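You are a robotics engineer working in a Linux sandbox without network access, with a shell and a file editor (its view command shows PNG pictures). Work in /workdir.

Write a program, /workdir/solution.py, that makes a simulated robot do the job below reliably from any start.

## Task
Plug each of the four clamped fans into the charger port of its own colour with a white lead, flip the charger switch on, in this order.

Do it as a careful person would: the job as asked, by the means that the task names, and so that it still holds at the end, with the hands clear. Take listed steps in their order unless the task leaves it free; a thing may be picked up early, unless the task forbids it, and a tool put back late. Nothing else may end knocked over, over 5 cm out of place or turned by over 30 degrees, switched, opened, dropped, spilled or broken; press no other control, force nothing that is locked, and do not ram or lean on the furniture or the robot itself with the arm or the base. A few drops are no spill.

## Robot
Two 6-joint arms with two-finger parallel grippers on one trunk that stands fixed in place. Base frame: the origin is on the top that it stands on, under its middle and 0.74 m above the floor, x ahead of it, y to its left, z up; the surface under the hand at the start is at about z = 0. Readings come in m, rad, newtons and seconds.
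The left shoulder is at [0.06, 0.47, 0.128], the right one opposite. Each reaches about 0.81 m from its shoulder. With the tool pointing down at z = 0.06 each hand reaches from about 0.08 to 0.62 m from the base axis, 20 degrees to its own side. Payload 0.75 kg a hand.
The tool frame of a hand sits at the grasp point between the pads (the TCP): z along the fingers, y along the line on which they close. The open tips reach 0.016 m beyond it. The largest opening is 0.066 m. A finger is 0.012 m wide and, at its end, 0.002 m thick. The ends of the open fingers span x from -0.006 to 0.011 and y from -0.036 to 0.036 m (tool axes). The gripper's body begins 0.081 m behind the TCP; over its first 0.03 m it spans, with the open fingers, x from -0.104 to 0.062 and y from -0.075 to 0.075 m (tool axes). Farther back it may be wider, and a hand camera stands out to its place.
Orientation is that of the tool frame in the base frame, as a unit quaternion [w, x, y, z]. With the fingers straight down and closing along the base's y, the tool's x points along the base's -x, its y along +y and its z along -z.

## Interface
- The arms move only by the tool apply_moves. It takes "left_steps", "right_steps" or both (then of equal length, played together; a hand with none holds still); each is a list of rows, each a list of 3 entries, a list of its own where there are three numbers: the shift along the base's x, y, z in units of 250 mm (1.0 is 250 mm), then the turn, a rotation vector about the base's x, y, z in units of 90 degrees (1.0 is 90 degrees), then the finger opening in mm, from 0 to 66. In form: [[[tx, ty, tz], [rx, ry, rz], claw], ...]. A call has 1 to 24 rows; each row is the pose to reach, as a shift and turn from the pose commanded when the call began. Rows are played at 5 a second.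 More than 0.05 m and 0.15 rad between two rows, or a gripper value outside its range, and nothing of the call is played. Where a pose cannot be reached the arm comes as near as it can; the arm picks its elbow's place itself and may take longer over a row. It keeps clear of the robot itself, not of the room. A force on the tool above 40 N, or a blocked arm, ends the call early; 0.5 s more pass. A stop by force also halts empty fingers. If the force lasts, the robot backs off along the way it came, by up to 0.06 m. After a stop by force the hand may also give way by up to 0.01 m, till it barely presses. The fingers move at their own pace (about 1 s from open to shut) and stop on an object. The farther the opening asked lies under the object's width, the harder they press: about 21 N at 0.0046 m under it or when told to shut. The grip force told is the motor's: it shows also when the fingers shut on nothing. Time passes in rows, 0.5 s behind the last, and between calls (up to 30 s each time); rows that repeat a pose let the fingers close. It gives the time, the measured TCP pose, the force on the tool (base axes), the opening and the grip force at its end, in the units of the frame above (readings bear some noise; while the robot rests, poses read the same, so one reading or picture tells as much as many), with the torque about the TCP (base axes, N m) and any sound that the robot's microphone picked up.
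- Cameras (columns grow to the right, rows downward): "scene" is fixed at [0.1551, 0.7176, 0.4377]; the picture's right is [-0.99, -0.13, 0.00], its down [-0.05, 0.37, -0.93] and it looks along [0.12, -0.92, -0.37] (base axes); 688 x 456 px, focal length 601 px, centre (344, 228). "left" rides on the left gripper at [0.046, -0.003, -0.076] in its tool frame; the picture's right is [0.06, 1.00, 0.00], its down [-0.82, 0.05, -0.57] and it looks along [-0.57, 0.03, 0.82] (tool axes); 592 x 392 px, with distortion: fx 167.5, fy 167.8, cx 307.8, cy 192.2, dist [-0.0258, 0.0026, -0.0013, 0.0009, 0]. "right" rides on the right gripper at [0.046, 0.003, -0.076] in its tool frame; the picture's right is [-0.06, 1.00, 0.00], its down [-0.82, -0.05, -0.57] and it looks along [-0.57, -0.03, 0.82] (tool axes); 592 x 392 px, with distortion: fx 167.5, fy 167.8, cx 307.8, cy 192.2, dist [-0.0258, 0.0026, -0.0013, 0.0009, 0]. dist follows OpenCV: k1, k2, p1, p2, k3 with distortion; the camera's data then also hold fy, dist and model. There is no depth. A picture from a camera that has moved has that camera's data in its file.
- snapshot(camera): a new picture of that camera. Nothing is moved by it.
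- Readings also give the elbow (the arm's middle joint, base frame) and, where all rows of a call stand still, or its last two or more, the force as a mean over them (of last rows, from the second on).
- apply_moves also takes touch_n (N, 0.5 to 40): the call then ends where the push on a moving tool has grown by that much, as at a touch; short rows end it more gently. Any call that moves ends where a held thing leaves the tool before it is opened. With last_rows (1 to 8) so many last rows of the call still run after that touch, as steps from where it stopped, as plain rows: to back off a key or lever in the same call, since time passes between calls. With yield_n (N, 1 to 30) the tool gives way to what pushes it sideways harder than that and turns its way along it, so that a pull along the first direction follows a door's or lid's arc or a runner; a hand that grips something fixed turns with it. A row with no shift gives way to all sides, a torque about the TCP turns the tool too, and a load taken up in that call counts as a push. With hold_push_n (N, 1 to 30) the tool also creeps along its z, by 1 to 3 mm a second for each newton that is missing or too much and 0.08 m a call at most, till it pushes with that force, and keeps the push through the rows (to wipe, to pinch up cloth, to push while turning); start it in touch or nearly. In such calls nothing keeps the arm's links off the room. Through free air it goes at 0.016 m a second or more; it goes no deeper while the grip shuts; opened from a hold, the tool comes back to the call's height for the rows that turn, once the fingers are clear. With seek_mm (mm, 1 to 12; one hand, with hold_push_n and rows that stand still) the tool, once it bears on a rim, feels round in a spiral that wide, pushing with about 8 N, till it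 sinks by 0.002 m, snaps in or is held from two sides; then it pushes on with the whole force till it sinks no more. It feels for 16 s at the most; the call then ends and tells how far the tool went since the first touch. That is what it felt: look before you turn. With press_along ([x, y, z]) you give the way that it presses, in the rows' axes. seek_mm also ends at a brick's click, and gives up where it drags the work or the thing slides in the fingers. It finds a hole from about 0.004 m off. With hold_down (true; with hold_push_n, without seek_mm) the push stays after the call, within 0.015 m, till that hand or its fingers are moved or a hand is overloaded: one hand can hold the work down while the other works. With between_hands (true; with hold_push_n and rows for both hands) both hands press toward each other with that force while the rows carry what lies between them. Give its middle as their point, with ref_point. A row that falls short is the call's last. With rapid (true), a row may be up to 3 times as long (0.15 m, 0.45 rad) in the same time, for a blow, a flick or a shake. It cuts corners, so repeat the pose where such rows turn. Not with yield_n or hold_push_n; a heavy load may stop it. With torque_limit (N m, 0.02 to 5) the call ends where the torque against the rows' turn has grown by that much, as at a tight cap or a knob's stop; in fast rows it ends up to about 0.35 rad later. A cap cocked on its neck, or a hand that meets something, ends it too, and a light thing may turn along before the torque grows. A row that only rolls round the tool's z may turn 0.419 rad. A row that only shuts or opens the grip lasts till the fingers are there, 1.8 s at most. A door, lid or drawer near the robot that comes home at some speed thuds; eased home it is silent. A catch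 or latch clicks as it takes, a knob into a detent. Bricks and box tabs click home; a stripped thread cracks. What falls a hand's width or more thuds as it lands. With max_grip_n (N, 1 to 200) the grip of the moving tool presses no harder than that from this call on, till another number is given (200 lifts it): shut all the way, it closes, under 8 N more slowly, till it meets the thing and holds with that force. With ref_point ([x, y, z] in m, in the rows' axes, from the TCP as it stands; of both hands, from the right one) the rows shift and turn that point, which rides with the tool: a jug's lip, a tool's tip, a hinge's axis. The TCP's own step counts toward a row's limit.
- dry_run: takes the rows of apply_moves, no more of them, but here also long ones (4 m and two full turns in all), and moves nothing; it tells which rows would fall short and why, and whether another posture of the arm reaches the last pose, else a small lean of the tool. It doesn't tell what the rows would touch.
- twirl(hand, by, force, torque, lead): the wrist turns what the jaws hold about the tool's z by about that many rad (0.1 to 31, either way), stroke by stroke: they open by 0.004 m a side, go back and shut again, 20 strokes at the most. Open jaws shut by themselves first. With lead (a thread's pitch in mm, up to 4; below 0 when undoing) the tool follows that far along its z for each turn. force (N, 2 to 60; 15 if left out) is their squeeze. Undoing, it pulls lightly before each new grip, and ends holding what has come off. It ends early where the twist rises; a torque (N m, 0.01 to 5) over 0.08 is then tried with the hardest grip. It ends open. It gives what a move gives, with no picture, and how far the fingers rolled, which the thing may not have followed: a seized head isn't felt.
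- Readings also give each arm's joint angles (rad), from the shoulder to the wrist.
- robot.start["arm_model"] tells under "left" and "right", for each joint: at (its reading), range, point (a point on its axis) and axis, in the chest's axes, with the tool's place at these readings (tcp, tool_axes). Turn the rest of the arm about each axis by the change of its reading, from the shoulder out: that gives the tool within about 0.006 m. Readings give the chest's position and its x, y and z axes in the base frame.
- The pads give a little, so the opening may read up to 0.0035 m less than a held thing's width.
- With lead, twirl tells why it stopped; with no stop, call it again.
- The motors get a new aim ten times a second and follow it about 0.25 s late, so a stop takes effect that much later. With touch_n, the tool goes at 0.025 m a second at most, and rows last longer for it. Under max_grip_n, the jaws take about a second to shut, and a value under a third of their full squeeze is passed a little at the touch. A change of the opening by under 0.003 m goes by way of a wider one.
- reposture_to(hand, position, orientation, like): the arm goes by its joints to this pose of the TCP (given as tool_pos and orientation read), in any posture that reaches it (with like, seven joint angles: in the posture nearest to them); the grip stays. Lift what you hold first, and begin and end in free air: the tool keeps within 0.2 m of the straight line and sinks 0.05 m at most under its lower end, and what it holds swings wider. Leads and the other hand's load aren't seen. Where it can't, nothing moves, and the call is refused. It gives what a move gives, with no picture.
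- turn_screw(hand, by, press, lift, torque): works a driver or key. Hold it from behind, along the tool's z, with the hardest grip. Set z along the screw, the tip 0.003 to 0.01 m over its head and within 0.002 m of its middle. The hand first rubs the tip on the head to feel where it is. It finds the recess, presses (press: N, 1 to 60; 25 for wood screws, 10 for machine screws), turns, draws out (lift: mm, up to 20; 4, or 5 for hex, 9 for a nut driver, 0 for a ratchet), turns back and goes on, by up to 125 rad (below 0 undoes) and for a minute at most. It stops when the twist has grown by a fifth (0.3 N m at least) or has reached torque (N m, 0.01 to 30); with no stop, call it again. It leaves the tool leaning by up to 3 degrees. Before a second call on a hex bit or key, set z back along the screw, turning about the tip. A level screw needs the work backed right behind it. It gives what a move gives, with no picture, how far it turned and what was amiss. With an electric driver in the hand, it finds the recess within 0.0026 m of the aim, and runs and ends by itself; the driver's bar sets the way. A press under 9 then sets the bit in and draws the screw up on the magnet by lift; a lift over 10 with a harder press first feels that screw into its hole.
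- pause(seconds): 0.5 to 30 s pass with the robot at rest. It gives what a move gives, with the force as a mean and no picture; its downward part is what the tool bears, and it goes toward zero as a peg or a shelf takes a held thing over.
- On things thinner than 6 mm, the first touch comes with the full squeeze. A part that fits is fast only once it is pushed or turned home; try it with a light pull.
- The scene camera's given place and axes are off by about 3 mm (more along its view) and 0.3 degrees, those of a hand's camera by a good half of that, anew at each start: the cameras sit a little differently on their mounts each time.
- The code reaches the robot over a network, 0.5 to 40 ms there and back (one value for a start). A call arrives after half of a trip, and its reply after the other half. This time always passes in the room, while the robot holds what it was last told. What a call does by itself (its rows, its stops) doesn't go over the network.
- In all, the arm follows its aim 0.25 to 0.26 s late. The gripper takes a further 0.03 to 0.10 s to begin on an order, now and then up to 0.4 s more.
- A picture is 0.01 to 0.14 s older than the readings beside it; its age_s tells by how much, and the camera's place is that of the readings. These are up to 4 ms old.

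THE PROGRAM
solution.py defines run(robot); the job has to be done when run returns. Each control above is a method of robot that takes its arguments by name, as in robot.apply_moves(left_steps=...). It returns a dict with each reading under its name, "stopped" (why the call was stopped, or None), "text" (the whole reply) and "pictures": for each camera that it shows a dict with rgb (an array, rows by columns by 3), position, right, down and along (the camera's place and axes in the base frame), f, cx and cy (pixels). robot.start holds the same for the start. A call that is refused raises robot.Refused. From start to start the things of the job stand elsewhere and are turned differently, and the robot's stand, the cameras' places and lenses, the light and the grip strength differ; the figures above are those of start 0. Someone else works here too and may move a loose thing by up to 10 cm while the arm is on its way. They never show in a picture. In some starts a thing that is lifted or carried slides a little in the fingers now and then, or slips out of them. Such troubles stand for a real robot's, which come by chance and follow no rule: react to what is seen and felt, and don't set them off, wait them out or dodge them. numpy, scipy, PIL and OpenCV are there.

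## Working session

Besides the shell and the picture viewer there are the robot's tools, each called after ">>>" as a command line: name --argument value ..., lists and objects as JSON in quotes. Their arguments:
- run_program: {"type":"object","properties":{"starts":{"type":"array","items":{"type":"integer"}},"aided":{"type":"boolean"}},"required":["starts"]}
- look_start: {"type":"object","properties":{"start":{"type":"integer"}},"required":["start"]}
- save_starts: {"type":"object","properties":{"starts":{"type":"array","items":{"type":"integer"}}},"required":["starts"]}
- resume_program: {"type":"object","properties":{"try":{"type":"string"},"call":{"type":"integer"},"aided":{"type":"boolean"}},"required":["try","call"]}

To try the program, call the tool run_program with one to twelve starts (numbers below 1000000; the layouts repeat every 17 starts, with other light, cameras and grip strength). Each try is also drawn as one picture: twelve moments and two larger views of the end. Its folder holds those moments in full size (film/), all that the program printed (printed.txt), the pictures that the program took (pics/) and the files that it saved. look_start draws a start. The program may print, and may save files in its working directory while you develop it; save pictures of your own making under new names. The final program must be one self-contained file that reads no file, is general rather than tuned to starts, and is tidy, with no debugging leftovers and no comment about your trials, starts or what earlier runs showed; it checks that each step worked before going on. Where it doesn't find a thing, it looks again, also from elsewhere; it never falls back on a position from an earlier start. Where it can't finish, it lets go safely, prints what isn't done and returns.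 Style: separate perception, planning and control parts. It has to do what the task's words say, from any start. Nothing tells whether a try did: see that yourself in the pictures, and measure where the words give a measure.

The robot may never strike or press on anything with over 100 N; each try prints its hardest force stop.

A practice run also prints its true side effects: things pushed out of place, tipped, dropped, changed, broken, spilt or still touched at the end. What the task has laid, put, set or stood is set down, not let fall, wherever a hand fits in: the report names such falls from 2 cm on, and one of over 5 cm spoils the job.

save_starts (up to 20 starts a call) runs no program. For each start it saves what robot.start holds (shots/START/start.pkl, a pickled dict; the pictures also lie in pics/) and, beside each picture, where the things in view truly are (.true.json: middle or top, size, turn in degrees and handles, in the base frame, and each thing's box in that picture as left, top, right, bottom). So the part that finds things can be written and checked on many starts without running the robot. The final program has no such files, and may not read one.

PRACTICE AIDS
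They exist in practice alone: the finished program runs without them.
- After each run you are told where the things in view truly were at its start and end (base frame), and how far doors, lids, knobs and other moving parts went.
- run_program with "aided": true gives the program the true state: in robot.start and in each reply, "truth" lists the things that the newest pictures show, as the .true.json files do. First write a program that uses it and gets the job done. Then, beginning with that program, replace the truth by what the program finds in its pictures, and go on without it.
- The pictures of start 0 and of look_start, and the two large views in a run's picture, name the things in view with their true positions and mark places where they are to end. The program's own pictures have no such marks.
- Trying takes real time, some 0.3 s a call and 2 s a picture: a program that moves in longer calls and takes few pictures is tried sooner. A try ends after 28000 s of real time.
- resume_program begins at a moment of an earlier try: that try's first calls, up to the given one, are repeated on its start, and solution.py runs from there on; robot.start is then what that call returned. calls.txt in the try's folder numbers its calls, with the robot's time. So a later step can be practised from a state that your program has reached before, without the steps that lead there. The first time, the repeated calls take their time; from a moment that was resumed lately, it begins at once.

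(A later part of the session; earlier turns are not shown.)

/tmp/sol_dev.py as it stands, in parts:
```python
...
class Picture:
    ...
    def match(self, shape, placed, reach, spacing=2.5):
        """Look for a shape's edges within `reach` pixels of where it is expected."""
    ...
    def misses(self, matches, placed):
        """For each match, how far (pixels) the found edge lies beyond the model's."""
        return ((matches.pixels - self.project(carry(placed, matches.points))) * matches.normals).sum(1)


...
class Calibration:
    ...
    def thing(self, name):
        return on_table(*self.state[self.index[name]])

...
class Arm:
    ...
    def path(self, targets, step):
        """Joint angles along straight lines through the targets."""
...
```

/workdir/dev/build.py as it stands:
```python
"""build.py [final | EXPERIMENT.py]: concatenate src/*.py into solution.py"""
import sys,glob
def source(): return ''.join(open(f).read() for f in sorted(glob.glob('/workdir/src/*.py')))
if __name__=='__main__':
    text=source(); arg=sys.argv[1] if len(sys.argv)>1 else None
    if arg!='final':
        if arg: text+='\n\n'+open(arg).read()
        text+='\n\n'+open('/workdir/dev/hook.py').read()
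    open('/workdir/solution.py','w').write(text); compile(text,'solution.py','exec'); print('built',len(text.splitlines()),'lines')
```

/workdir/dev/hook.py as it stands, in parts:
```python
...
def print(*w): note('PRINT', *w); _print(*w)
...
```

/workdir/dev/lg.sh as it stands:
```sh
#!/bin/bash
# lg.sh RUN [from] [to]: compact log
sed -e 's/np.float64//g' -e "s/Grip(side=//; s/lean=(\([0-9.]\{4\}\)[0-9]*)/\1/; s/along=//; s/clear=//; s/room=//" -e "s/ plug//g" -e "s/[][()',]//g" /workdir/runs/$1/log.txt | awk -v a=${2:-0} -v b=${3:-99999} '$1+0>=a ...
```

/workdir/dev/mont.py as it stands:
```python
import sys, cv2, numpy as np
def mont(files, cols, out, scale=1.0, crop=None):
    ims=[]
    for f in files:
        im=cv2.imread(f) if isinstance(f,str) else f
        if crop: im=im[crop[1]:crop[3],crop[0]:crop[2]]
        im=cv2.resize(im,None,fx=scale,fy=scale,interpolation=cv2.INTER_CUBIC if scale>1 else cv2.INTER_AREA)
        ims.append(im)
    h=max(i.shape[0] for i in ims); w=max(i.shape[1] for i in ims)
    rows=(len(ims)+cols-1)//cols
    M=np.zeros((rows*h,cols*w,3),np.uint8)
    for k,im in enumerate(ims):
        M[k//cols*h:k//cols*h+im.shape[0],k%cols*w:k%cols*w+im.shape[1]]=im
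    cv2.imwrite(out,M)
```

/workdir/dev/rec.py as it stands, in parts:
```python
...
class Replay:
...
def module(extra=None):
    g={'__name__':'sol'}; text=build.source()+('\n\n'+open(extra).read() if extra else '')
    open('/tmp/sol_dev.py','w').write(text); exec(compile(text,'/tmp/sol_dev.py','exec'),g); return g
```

```bash
cd /workdir; W=200 dev/lg.sh 016_start32 0 420 | grep -v survey | head -120; cat runs/016_start32/printed.txt | head -50; cat dev/rec.py dev/pics.py
```

```text
27 joins 572 1172 329 1 1884 2 6099 1493 2 1386 610 127 288 3804 1 699
27 option blue narrow 0.0 narrow False
27 order blue purple yellow pink 6.0
27 clear pink narrow 0.8 narrow
27 STEP pink narrow narrow 0.374 -0.198 0.004 right 0.20 -3 1.3 4.5 0.248 -0.22 0.004
29 fit 0.88 -1.3 0.1 0.5 8.8 2.5 5.3
29 grip 0.0 right 0.20 -3 1.3 4.5
32 fit 0.89 0.1 -0. 0.3 -9.2 21.1 -0.3
35 down 0.5 -0.2 -1. 0. 2. 3.2
36 shut 0.0119 -1.3 -0.5 5. 
37 held 0.77 -0.2 -0. -21.8 210
38 carried 0.0119 0.5 0.5 2.7 None
57 joins 400 1356 266 1 1784 2 6115 1461 1 1315 70 116 321 3799 2 674
57 option blue narrow 0.0 narrow False
57 order blue purple yellow pink 3.0
57 STEP blue narrow narrow 0.414 -0.338 0.004 right 0.20 -3 1.3 4.5 None
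60 fit 0.86 -1.3 0.7 0.3 -25.3 12.1 -10. 
60 grip 0.0 right 0.20 -3 1.3 4.5
63 fit 0.86 -0.1 0.1 0. -6.5 17. -10.1
66 down -2.1 -1.1 -1.2 -4.1 -2.6 2.5
67 shut 0.012 -3.6 -2.4 0.6
68 held 0.6 -0.1 -0.1 -5.9 173
68 slid 0.6 -0.1 0.1 -0.1 -1.3 -5.9 7.6
69 carried 0.012 2. -0.5 3.8 None
71 held 0.7 0.1 -0.2 0.7 194
74 held 0.8 0.1 -0.1 -3.1 188
76 aim 0 0 -2.5 0.5 -0. 
77 push -2.3/0.4 | 1.1/2.8 | 3.0/7.1 SNAP | 3.2/10.3
84 seat blue narrow 0.89 -3.7 0.3 0.2 -0.9 19.9 -0.4
87 seat blue narrow 0.94 -3.8 0.2 0.1 -1.8 11.4 -7.2
89 seat blue narrow 0.93 -3.8 0.1 0. -3.4 3. 1.3
91 seat blue narrow 0.91 -3.8 0.4 -0. 5.2 9.7 -7.1
91 PRINT Trying again: the narrow has not stayed in the blue socket
105 joins 434 312 1338 1 1 71 1289 125 311 1 3757 690
105 option purple narrow 0.0 narrow False
105 order purple blue yellow pink 3.0
118 joins 246 1093 2 112 1 3690 283 630 324 1353 427 1
118 option purple narrow 0.0 narrow False
118 order purple blue yellow pink 3.0
131 joins 1 263 1095 129 317 1 3706 616 426 324 1378 1
131 option purple narrow 0.0 narrow False
131 order purple blue yellow pink 3.0
131 STEP purple narrow narrow 0.328 0.084 0.004 left 0.20 -3 1.3 4.5 None
133 fit 0.95 0.1 0.3 0. -16.3 8.8 -5.5
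133 grip 0.0 left 0.20 -3 1.3 4.5
136 fit 0.96 0.1 -0.2 0.2 -5.5 19.9 -5.1
141 down -0.2 0.7 -1.1 1.3 -1. 3. 
142 shut 0.0118 1. -2.2 6.1
143 held 0.78 0.2 -0.2 -25. 224
144 carried 0.0118 -4.4 2.8 1.3 None
146 held 0.8 0.2 -0.2 -7.5 293
149 held 0.88 0.1 -0.2 -2.4 267
151 aim 0 0 -1.4 -0.1 0.6
152 push 0.8/-0.8 | 1.4/8.4 | 1.7/9.8 | 4.1/11.2 | 7.2/11.3 SNAP | 7.5/21.3
161 seat purple narrow 0.97 -0.8 -0.1 -0.1 3.7 12.2 -5.5
175 joins 1106 6542 4 2678 463 1338 1403 1 1 1257 646 102
175 option purple wide 0.2 wide False
175 order purple blue yellow pink -4.9
188 joins 3 1115 6593 2680 640 1 1127 38 1407 420 1344 1
188 option purple wide 0.3 wide False
188 order purple blue yellow pink -4.9
201 joins 2677 3 1113 6609 52 675 1 1189 1 1397 410 1365
201 option purple wide 0.2 wide False
201 order purple blue yellow pink -4.9
201 STEP purple wide wide 0.352 0.002 0.005 right 0.20 -3 1.3 4.5 None
203 fit 0.92 0. -0.1 0.5 -34.6 18.8 2.7
203 grip 0.25 right 0.20 -3 1.3 4.5
206 fit 0.9 -0.3 -0. 0.3 -2.9 15.5 -2.7
209 down 0. 0.1 0.6 4.6 9. -0.7
210 shut 0.0158 5.5 11.7 1.4
211 held 0.79 -0.3 -0.3 -36.5 162
212 carried 0.0158 1.3 2.4 2.1 None
214 held 0.84 0.3 -0.2 -6.9 243
217 held 0.9 0. -0.1 -4.7 255
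219 aim 0 0 -0.8 -0.1 0.1
220 push 0.4/0.3 | 1.7/1.8 | 3.4/8.3 | 5.6/8.8 | 6.9/8.2 SNAP | 8.3/14.9
229 seat purple wide 0.85 -0. 0.6 0.4 -2.6 20.4 4.3
238 joins 428 1323 1 1 1240 106
238 option yellow narrow 0.2 narrow False
238 order yellow blue pink 3.1
238 clear pink wide 1.2 wide
251 joins 1 1097 32 461 1334 1
251 option yellow narrow 0.2 narrow False
251 order yellow blue pink 3.1
251 clear pink wide 1.2 wide
264 joins 38 1 1157 1 461 1368
264 option yellow narrow 0.2 narrow False
264 order yellow blue pink 3.1
264 clear pink wide 1.1 wide
264 STEP pink wide wide 0.395 -0.111 0.005 right 0.20 -3 1.3 4.5 0.268 -0.18 0.005
266 fit 0.92 -0.5 -0.1 0.4 3.4 23.2 3.5
266 grip 0.0 right 0.20 -3 1.3 4.5
269 fit 0.92 -0.3 -0. 0.3 1. 12.5 -0.4
272 down 0.5 -0.3 -0.5 1.1 1.6 3.2
273 shut 0.016 -2.8 0.5 5.3
274 held 0.71 -1.1 -0.2 -28.1 202
275 carried 0.016 0.2 1.3 3.9 None
289 joins 2 1195 1 1 1007 2
289 option yellow narrow 0.2 narrow False
289 order yellow blue pink 0.2
302 joins 1 990 2 2 1162 1
302 option yellow narrow 0.2 narrow False
302 order yellow blue pink 0.1
315 joins 2 1162 1 1 995 2
315 option yellow narrow 0.2 narrow False
315 order yellow blue pink 0.1
315 STEP yellow narrow narrow 0.315 -0.061 0.004 left 0.34 -3 1.3 4.5 None
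318 fit 0.96 0.3 -0.3 -0.2 37.4 21.7 11.4
318 grip 0.21 left 0.34 -3 1.3 4.5
321 fit 0.96 -0.1 0.5 0.2 4.4 7.3 -4.9
324 down 0.8 0. 0.9 -0.6 3.4 0.5
325 shut 0.0119 -3.7 10.3 0.9
326 held 0.89 0.8 -0.2 -30. 127
327 carried 0.0119 -4.5 6.4 0.4 None
329 held 0.93 -0.1 -0.2 -1. 402
332 held 0.78 0.1 -0.1 4.4 410
335 aim 0 0 -1.6 0.6 0.8
336 push 1.1/9.3 | 2.0/7.5 | 3.4/15.4 | 3.8/18.5 | 7.5/21.0 SNAP
344 seat yellow narrow 0.94 -0.2 -0.4 0.1 6. 15.2 5.9
354 joins 1341 15 6 856 1 5
Trying again: the narrow plug has not stayed in the blue socket
Trying again: the fingers shut to 2.4 mm, which is not the wide plug alone
Trying again: the cable is no longer where it was seen
The narrow plug is not in the yellow socket.
The narrow plug is not in the pink socket.
Trying again: the fingers shut to 14.4 mm, which is not the narrow plug alone
Trying again: the fingers shut to 14.2 mm, which is not the narrow plug alone
Trying again: the fingers shut to 14.5 mm, which is not the narrow plug alone
Trying again: the right arm can't reach [ 0.38 -0.09  0.07]
Trying again: the fingers shut to 0.0 mm, which is not the cable alone
Trying again: the fingers shut to 0.0 mm, which is not the cable alone
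Trying again: the cable is no longer where it was seen
The narrow plug is not in the purple socket.
Trying again: the cable is no longer where it was seen
Trying again: the cable is no longer where it was seen
The narrow plug is not in the purple socket.
Trying again: the cable is no longer where it was seen
The wide plug is not in the yellow socket.
The narrow plug is not in the yellow socket.
Trying again: the narrow plug can't be taken where it lies now
Stopped: too many attempts have failed
Not done: the pink fan is not connected; the yellow fan is not connected; the blue fan is not connected; the charger is not switched on.
calls 1746 real s 4258 cpu 1575
"""load recordings / replay them"""
import pickle,cv2,numpy as np,sys,glob
sys.path.insert(0,'/workdir/dev')
import build
np.set_printoptions(suppress=True,linewidth=200)
def folder(run):
    return run if run.startswith('/') else glob.glob(f'/workdir/runs/{run}')[0]
def load(run):
    out=[]
    with open(folder(run)+'/rec.pkl','rb') as f:
        while True:
            try: out.append(pickle.load(f))
            except (EOFError,pickle.UnpicklingError): break
    return out
def thaw(r):
    r=dict(r)
    if r.get('pictures'): r['pictures']={k:dict(v,rgb=cv2.imdecode(v['rgb'],1)) for k,v in r['pictures'].items()}
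    return r
class End(BaseException): pass
class Replay:
    class Refused(Exception): pass
    def __init__(s,run,stop=None):
        s.rec=load(run); s.start=s.last=thaw(s.rec[0][2]); s.n=0; s.stop=stop or len(s.rec)-1
    def __getattr__(s,name):
        def call(**kw):
            if s.n>=s.stop: raise End('end')
            s.n+=1; nm,k,r=s.rec[s.n]
            if nm!=name: raise End(f'diverged at {s.n}: {nm} vs {name}')
            if 'refused' in r: raise s.Refused(r['refused'])
            s.last=thaw(r); return s.last
        return call
def module(extra=None):
    g={'__name__':'sol'}; text=build.source()+('\n\n'+open(extra).read() if extra else '')
    open('/tmp/sol_dev.py','w').write(text); exec(compile(text,'/tmp/sol_dev.py','exec'),g); return g
"""pics.py RUN "[call numbers or None]" cols scale [crop]: montage of recorded pictures -> view/a.png"""
import sys; sys.path.insert(0,'/workdir/dev')
from rec import *
from mont import mont
R=load(sys.argv[1]); idx=eval(sys.argv[2]); cols=int(sys.argv[3]); sc=float(sys.argv[4]); crop=eval(sys.argv[5]) if len(sys.argv)>5 else None
allp=[i for i,c in enumerate(R) if c[0]=='snapshot']
if idx is None: idx=allp
elif isinstance(idx,slice): idx=allp[idx]
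idx=[min(allp,key=lambda k:abs(k-i)) for i in idx]
ims=[]
for i in idx:
    im=list(thaw(R[i][2])['pictures'].values())[0]['rgb'][:,:,::-1].copy()
    if crop: im=im[crop[1]:crop[3],crop[0]:crop[2]].copy()
    im=cv2.resize(im,None,fx=sc,fy=sc,interpolation=cv2.INTER_CUBIC if sc>1 else cv2.INTER_AREA)
    cv2.putText(im,f'{i}',(5,18),0,0.6,(0,255,255),2); ims.append(im)
mont(ims,cols,'/workdir/view/a.png'); print(idx)
```

```bash
cd /workdir; ls runs/016_start32 | head -20; cat > dev/t_fan.py <<'E'
"""t_fan.py RUN stop: replay and print each thing's place (relative to the charger) after each picture"""
import sys; sys.path.insert(0,'/workdir/dev')
from rec import *
g=module(); rb=Replay(sys.argv[1],int(sys.argv[2]))
C=g['Calibration']; old=C.learn
def learn(s,picture,reach,sightings=None):
    ok=old(s,picture,reach,sightings)
    if 'charger' in s.shapes:
        ch=s.thing('charger'); out=[]
        for n in g['COLOURS']:
            if n in s.shapes:
                r=g['inverse'](ch)@s.thing(n); m=picture.match(s.shapes[n],s.thing(n),2.0); good=(abs(picture.misses(m,s.thing(n)))<0.8).sum()
                out.append(f"{n[:3]} {r[0,3]*1e3:5.1f} {r[1,3]*1e3:6.1f} {np.degrees(g['heading_of'](r)):4.1f} s{np.sqrt(s.covariance[s.index[n][0],s.index[n][0]])*1e3:3.1f} {good}/{m.tried}{'*' if n in s.confirmed else ''}")
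        print(rb.n,picture.side[0],int(ok),round(picture.surprise),' | '.join(out))
    return ok
C.learn=learn
try: g['run'](rb)
except End as e: print(e)
E
export OMP_NUM_THREADS=1 OPENBLAS_NUM_THREADS=1; python dev/t_fan.py 016_start32 92
```

```text
calls.txt
film
film.png
log.txt
pics
printed.txt
rec.pkl
solution.py
3 r 1 1 pin  -0.3 -159.9  0.3 s10.4 63/117* | pur  -0.5  255.7 -1.1 s15.9 55/144* | yel  -0.1  159.6  1.0 s13.6 46/136 | blu   0.2 -255.5  2.2 s11.4 42/121
5 r 1 3 pin  -0.3 -159.9  0.1 s8.1 67/135* | pur  -0.5  256.1 -1.1 s13.6 0/65* | yel  -0.6  159.2  0.4 s12.0 47/149 | blu   4.3 -254.3  0.3 s7.8 49/131*
7 r 1 8 pin  -0.5 -159.9  0.0 s7.6 48/146* | pur  -0.1  255.2 -0.4 s12.6 82/164* | yel  -0.3  160.0  0.5 s11.1 46/154 | blu   4.1 -254.5  0.3 s7.3 25/149*
10 l 1 2 pin  -0.4 -159.9  0.0 s6.3 50/145* | pur  -0.1  255.1 -0.4 s8.1 71/119* | yel  -0.0  160.2  0.1 s7.3 69/122* | blu   4.1 -254.6  0.3 s6.6 32/140*
12 l 1 4 pin  -0.3 -159.9  0.0 s6.1 64/168* | pur  -0.1  255.0 -0.5 s6.8 91/138* | yel  -0.0  160.2  0.0 s6.3 78/136* | blu   4.1 -254.6  0.4 s6.5 3/102*
14 l 1 2 pin  -0.3 -160.0  0.0 s6.0 61/160* | pur  -0.2  255.0 -0.4 s5.8 77/154* | yel  -0.1  160.2  0.0 s5.5 48/147* | blu   4.1 -254.6  0.4 s6.5 22/164*
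16 l 1 1 pin  -0.3 -160.0  0.1 s0.1 5/107* | pur  -0.2  255.0 -0.4 s0.2 47/90* | yel  -0.1  160.2  0.0 s0.2 47/93* | blu   4.1 -254.6  0.4 s0.3 0/113*
18 l 1 4 pin  -0.3 -160.0  0.1 s0.1 33/149* | pur  -0.1  255.0 -0.4 s0.2 69/138* | yel  -0.1  160.2  0.0 s0.2 30/140* | blu   3.9 -254.6  0.3 s0.3 9/105*
21 r 1 3 pin  -0.3 -160.0  0.0 s0.1 52/96* | pur  -0.1  255.0 -0.4 s0.2 0/121* | yel  -0.1  160.2  0.0 s0.2 2/114* | blu   4.0 -254.7  0.4 s0.3 35/92*
23 r 1 2 pin  -0.3 -160.0  0.1 s0.1 36/142* | pur  -0.1  255.0 -0.4 s0.2 0/67* | yel  -0.0  160.2  0.0 s0.2 23/130* | blu   3.8 -254.6  0.3 s0.2 49/137*
25 r 1 4 pin  -0.4 -160.0  0.0 s0.1 11/140* | pur  -0.0  255.0 -0.4 s0.2 22/149* | yel  -0.0  160.2  0.0 s0.2 20/147* | blu   3.6 -254.7  0.3 s0.2 13/135*
27 r 1 3 pin  -0.4 -160.0  0.1 s0.1 32/94* | pur  -0.0  255.0 -0.4 s0.2 14/102* | yel  -0.0  160.2  0.0 s0.1 8/99* | blu   3.6 -254.7  0.3 s0.2 0/96*
29 r 1 2 pin  -0.4 -159.9  0.1 s0.1 79/151* | pur  -0.0  255.0 -0.4 s0.2 0/30* | yel  -0.0  160.2  0.0 s0.1 6/82* | blu   3.6 -254.6  0.3 s0.2 10/146*
32 r 1 3 pin  -0.4 -159.9  0.1 s0.1 52/164* | pur  -0.1  255.0 -0.4 s0.2 0/14* | yel  -0.0  160.2  0.0 s0.1 0/59* | blu   3.7 -254.7  0.3 s0.2 0/157*
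37 r 1 1 pin  -0.4 -160.0  0.1 s0.1 30/167* | pur  -0.1  255.0 -0.4 s0.2 0/4* | yel  -0.1  160.2  0.0 s0.1 0/53* | blu   3.7 -254.7  0.3 s0.2 0/161*
46 r 1 1 pin  -0.4 -160.0  0.1 s0.1 53/95* | pur  -0.1  255.0 -0.4 s0.2 0/114* | yel  -0.1  160.2 -0.0 s0.1 2/107* | blu   3.6 -254.7  0.3 s0.2 28/90*
48 r 1 1 pin  -0.4 -159.9  0.1 s0.1 38/143* | pur  -0.0  255.0 -0.4 s0.2 0/62* | yel  -0.0  160.2 -0.0 s0.1 24/128* | blu   3.6 -254.7  0.3 s0.2 53/138*
50 r 1 3 pin  -0.4 -160.0  0.1 s0.1 9/140* | pur   0.0  255.0 -0.4 s0.2 24/150* | yel   0.0  160.2 -0.0 s0.1 24/147* | blu   3.5 -254.7  0.3 s0.2 12/135*
52 r 1 1 pin  -0.4 -159.9  0.1 s0.1 29/94* | pur   0.0  255.0 -0.4 s0.2 16/102* | yel   0.0  160.2 -0.0 s0.1 15/99* | blu   3.4 -254.7  0.2 s0.2 3/96*
55 l 1 1 pin  -0.4 -159.9  0.1 s0.1 5/113* | pur   0.0  255.0 -0.4 s0.2 45/92* | yel   0.0  160.2 -0.0 s0.1 51/96* | blu   3.4 -254.7  0.2 s0.2 0/120*
57 l 1 1 pin  -0.4 -159.9  0.1 s0.1 36/152* | pur   0.0  255.0 -0.3 s0.1 67/139* | yel   0.0  160.2 -0.1 s0.1 29/142* | blu   3.4 -254.7  0.2 s0.2 7/98*
60 r 1 2 pin  -0.4 -159.9  0.1 s0.1 29/175* | pur   0.0  255.1 -0.3 s0.1 0/63* | yel   0.0  160.2 -0.1 s0.1 0/107* | blu   3.4 -254.6  0.2 s0.2 48/184*
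63 r 1 2 pin  -0.4 -159.9  0.1 s0.1 2/191* | pur   0.0  255.0 -0.3 s0.1 0/51* | yel   0.0  160.3 -0.1 s0.1 0/74* | blu   3.4 -254.6  0.2 s0.2 8/194*
68 r 1 2 pin  -0.4 -159.9  0.1 s0.1 0/204* | pur   0.0  255.0 -0.3 s0.1 0/45* | yel   0.0  160.2 -0.1 s0.1 0/62* | blu   3.4 -254.6  0.1 s0.2 8/201*
71 r 1 2 pin  -0.4 -160.0  0.1 s0.1 22/201* | pur   0.0  255.0 -0.3 s0.1 0/10* | yel   0.0  160.3 -0.1 s0.1 0/41* | blu   3.4 -254.6  0.2 s0.2 2/189*
74 r 1 1 pin  -0.4 -160.0  0.1 s0.1 47/208* | pur   0.0  255.1 -0.3 s0.1 0/5* | yel   0.0  160.3 -0.1 s0.1 0/37* | blu   3.5 -254.6  0.2 s0.2 11/195*
84 r 1 1 pin  -0.4 -160.0  0.1 s0.1 56/201* | pur  -0.0  255.1 -0.3 s0.1 0/10* | yel   0.0  160.3 -0.1 s0.1 6/42* | blu   3.4 -254.6  0.1 s0.2 23/189*
87 r 1 1 pin  -0.4 -160.0  0.1 s0.1 77/186* | pur   0.0  255.1 -0.3 s0.1 0/28* | yel   0.0  160.3 -0.1 s0.1 0/51* | blu   3.4 -254.6  0.1 s0.2 56/178*
89 r 1 3 pin  -0.4 -160.0  0.1 s0.1 32/155* | pur  -0.0  255.1 -0.3 s0.1 0/104* | yel   0.0  160.3 -0.1 s0.1 4/109* | blu   3.4 -254.6  0.1 s0.1 44/182*
91 r 1 4 pin  -0.4 -160.0  0.0 s0.1 131/246* | pur   0.0  255.1 -0.3 s0.1 0/0* | yel   0.0  160.3 -0.1 s0.1 0/0* | blu   3.4 -254.6  0.1 s0.1 48/185*
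Trying again: the narrow plug has not stayed in the blue socket
end
```

```bash
cd /workdir; python dev/pics.py 016_start32 "[2,5,8,12,15,18,74,84,87]" 3 0.9
```

```text
[3, 5, 7, 12, 14, 18, 74, 84, 87]
```

View /workdir/view/a.png

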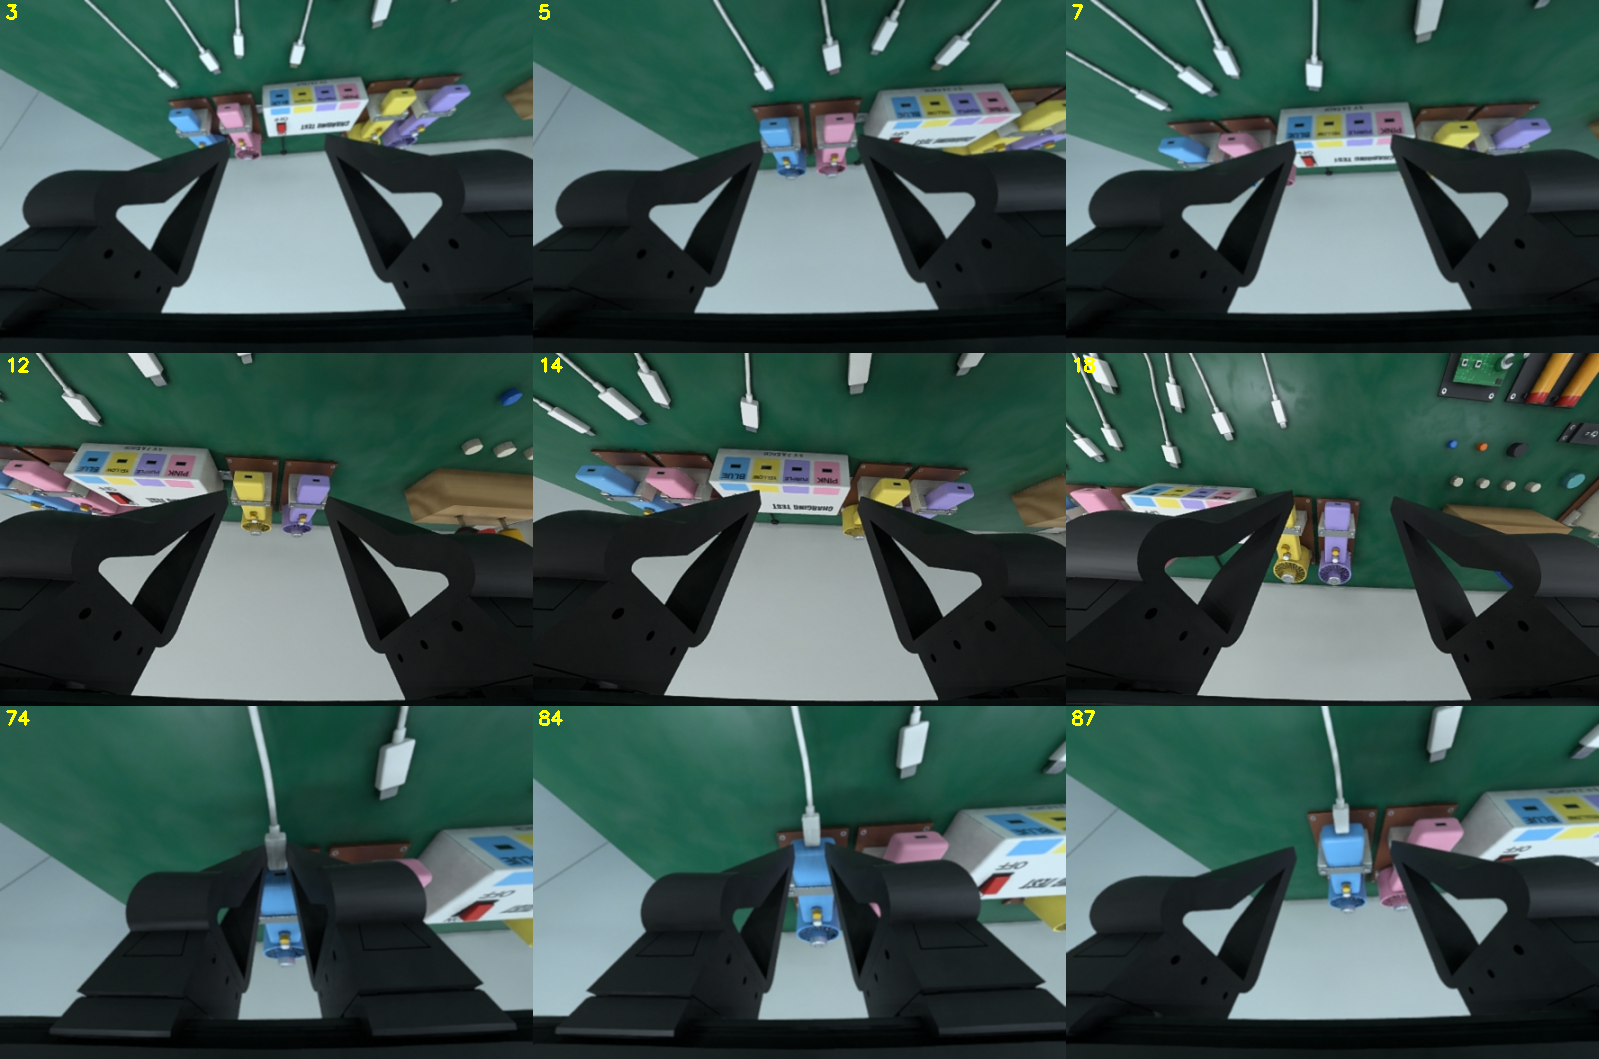

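```bash
cd /workdir; cat dev/over.py; cat dev/grab.py dev/tab.py; cat dev/hook.py
```

```text
"""replay a run with the current sources; draw the believed shapes on its pictures.
over.py RUN EXP|- "[calls]" cols scale [crop]"""
import sys,os; sys.path.insert(0,'/workdir/dev')
from rec import *
from mont import mont
def draw(g,im,p,shape,placed,sc,col):
    eye=g['carry'](g['inverse'](placed),p.pose[:3,3])
    for part in shape:
        for e in part.edges(eye):
            pts=np.linspace(e.start,e.end,6); ac=g['unit'](np.cross(e.end-e.start,pts-eye)); ac*=np.sign(ac@e.outward)[:,None]
            w=g['carry'](placed,pts+ac*e.radius)
            if (p.depth(w)>0.02).all(): cv2.polylines(im,[((p.project(w)+0.5)*sc*16-8).astype(np.int32)],False,col,1,cv2.LINE_AA,4)
def replay(run,exp,calls=None,stop=None,verbose=False):
    g=module(None if exp=='-' else exp); rb=Replay(run,stop); shots={}; d='/tmp/rp/'+os.path.basename(folder(run)); os.makedirs(d,exist_ok=True); os.chdir(d)
    take=g['Eyes'].take; learn=g['Calibration'].learn; fit=g['fit_pose']
    def take2(s,arm):
        p=take(s,arm); p.n=rb.n; p.fits=[]; p.things={n:(sh,s.calibration.thing(n)) for n,sh in s.calibration.shapes.items()}; shots[rb.n]=p; return p
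    def learn2(s,p,*a,**k):
        h=s.hand(p.side,p.joints); c=s.thing('charger'); n=learn(s,p,*a,**k); p.things={m:(sh,s.thing(m)) for m,sh in s.shapes.items()}
        if verbose: print('learn',p.n,p.side[0],n,p.good,round(p.surprise),(g['gap'](c@g['inverse'](s.thing('charger'))@p.hand,h)*[1e3,1e3,1e3,57.3,57.3,57.3]).round(1))
        return n
    def fit2(p,shape,*a,**k):
        f=fit(p,shape,*a,**k); [q.fits.append((shape,f.pose,f.share)) for q in p]; return f
    g['Eyes'].take=take2; g['Calibration'].learn=learn2; g['fit_pose']=fit2
    try: g['run'](rb)
    except End as e: print(e)
    return g,shots
if __name__=='__main__':
    calls=eval(sys.argv[3]); cols=int(sys.argv[4]); sc=float(sys.argv[5]); crop=eval(sys.argv[6]) if len(sys.argv)>6 else (0,0,592,392)
    g,shots=replay(sys.argv[1],sys.argv[2],stop=max(calls)+1,verbose=os.environ.get('V')); ims=[]
    for n in calls:
        p=shots[n]; im=cv2.resize(np.clip(p.image,0,255).astype(np.uint8)[:,:,::-1],None,fx=sc,fy=sc,interpolation=cv2.INTER_CUBIC)
        if not os.environ.get('PLAIN'):
            for sh,T in p.things.values(): draw(g,im,p,sh,T,sc,(0,0,255))
            for sh,T,_ in p.fits[-1:]: draw(g,im,p,sh,T,sc,(255,0,255))
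        im=im[int(crop[1]*sc):int(crop[3]*sc),int(crop[0]*sc):int(crop[2]*sc)].copy(); cv2.putText(im,f'{n} {getattr(p,"good","")}',(5,18),0,0.6,(0,255,255),2); ims.append(im)
    mont(ims,cols,'/workdir/view/a.png')
"""grab.py RUN...: replay runs with the sources in SRC (default src) and pickle each survey's state -> /tmp/tables/RUN_N.pkl"""
import sys,os,copy; sys.path.insert(0,'/workdir/dev')
import glob,build
src=os.environ.get('SRC','/workdir/src')
build.source=lambda: ''.join(open(f).read() for f in sorted(glob.glob(src+'/*.py')))
from rec import *
os.makedirs('/workdir/tables',exist_ok=True)
for run in sys.argv[1:]:
    g=module(); rb=Replay(run); read=g['Eyes'].read_table
    def read2(s,pictures,leads):
        c=s.calibration
        state=dict(n=rb.n,state=c.state.copy(),ports=c.ports,mounts=dict(c.mounts),start={k:v for k,v in rb.rec[0][2].items() if k!='pictures'},
          pics=[dict(rgb=cv2.imencode('.png',np.clip(p.image,0,255).astype(np.uint8))[1],pose=p.pose,hand=p.hand,opening=p.opening,side=p.side,focal=p.focal,centre=p.centre,dist=p.distortion) for p in pictures],
          leads=[dict(places={k.name:v for k,v in l.places.items()},plugs={k.name:(p.pose,p.quality) for k,p in l.plugs.items()},seated=[k.name for k in l.seated],colour=l.colour) for l in leads])
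        pickle.dump(state,open(f'/workdir/tables/{run}_{rb.n:03d}.pkl','wb')); return read(s,pictures,leads)
    g['Eyes'].read_table=read2
    try: g['run'](rb)
    except End as e: print(run,e)
"""restore a grabbed survey"""
import sys,os; sys.path.insert(0,'/workdir/dev')
from rec import *
from mont import mont
g=module(); globals().update({k:v for k,v in g.items() if not k.startswith('__')})
def restore(name):
    s=pickle.load(open(f'/workdir/tables/{name}.pkl','rb')); st=s['start']
    chest=pose(nearest_rotation(np.array(st['chest axes']).T),st['chest position'])
    c=Calibration({side:Kinematics(st['arm_model'][side],chest) for side in SIDES}); c.state=s['state']; c.ports=s['ports']; c.mounts=s['mounts']
    pics=[]
    for d in s['pics']:
        p=Picture(dict(rgb=cv2.imdecode(d['rgb'],1),right=(1,0,0),down=(0,1,0),along=(0,0,1),position=(0,0,0),f=d['focal'][0],fy=d['focal'][1],cx=d['centre'][0],cy=d['centre'][1],dist=d['dist']),np.ones(3))
        p.pose,p.hand,p.opening,p.side=d['pose'],d['hand'],d['opening'],d['side']; pics.append(p)
    K={'wide':WIDE,'narrow':NARROW,'wide plug':WIDE,'narrow plug':NARROW}
    leads=[Lead({K[k]:v for k,v in l['places'].items()},{K[k]:Plug(K[k],*v) for k,v in l['plugs'].items()},{K[k]:Plug(K[k],c.seat(l['colour'],K[k])) for k in l['seated']},l['colour']) for l in s['leads']]
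    eyes=Eyes.__new__(Eyes); eyes.calibration=c
    return eyes,pics,leads,Planner(c,leads)
def canvas(table,sc=1.5):
    im=np.zeros(table.seen.shape+(3,),np.float32)
    for k,p in enumerate(table.pictures): im=np.where((table.source==k)[...,None],p.sample(p.image,table.points,cv2.INTER_LINEAR),im)
    im=np.ascontiguousarray(np.clip(im*table.seen[...,None],0,255).astype(np.uint8)[::-1,::-1,::-1]); H,W=im.shape[:2]
    im=cv2.resize(im,None,fx=sc,fy=sc,interpolation=cv2.INTER_CUBIC)
    def px(p):
        c=(np.asarray(p)[...,:2]-table.low)/table.CELL; return np.round(np.stack([W-1-c[...,1]+.5,H-1-c[...,0]+.5],-1)*sc).astype(np.int32)
    def box(T,col,w=8,l=13): cv2.polylines(im,[px(carry(T,np.array([(-l,-w,0),(l,-w,0),(l+8,0,0),(l,w,0),(-l,w,0)])*MM))],True,col,1,cv2.LINE_AA)
    return im,px,box
# ---- development hook: records every call
import pickle as _pickle, traceback as _tb, time as _time
np.set_printoptions(suppress=True, linewidth=200)
class _Recorder:
    def __init__(s, robot):
        s._r = robot; s.start = robot.start; s.Refused = robot.Refused; s.calls = []; s.last = robot.start
        s._f = open('rec.pkl', 'wb'); s._dump('start', {}, robot.start); s.n = 0
    def _dump(s, name, kw, reply):
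        r = dict(reply)
        if r.get('pictures'):
            r['pictures'] = {k: dict(v, rgb=cv2.imencode('.png', v['rgb'], [cv2.IMWRITE_PNG_COMPRESSION, 1])[1]) for k, v in r['pictures'].items()}
        _pickle.dump((name, kw, r), s._f); s._f.flush()
    def __getattr__(s, name):
        f = getattr(s._r, name)
        def call(**kw):
            s.n += 1
            try: reply = f(**kw)
            except s.Refused as e:
                s._dump(name, kw, {'refused': str(e)}); raise
            s._dump(name, kw, reply); s.last = reply
            return reply
        return call
_log = open('log.txt', 'w', buffering=1); _rec = [None]
def note(*w): _print(_rec[0].n if _rec[0] else '', *w, file=_log)
_print = print
def print(*w): note('PRINT', *w); _print(*w)
_inner = run
def run(robot):
    t = _time.time(); r = _rec[0] = _Recorder(robot)
    try: _inner(r)
    except Exception: print(_tb.format_exc()[-1500:])
    print('calls', r.n, 'real s', round(_time.time() - t), 'cpu', round(_time.process_time()))
```

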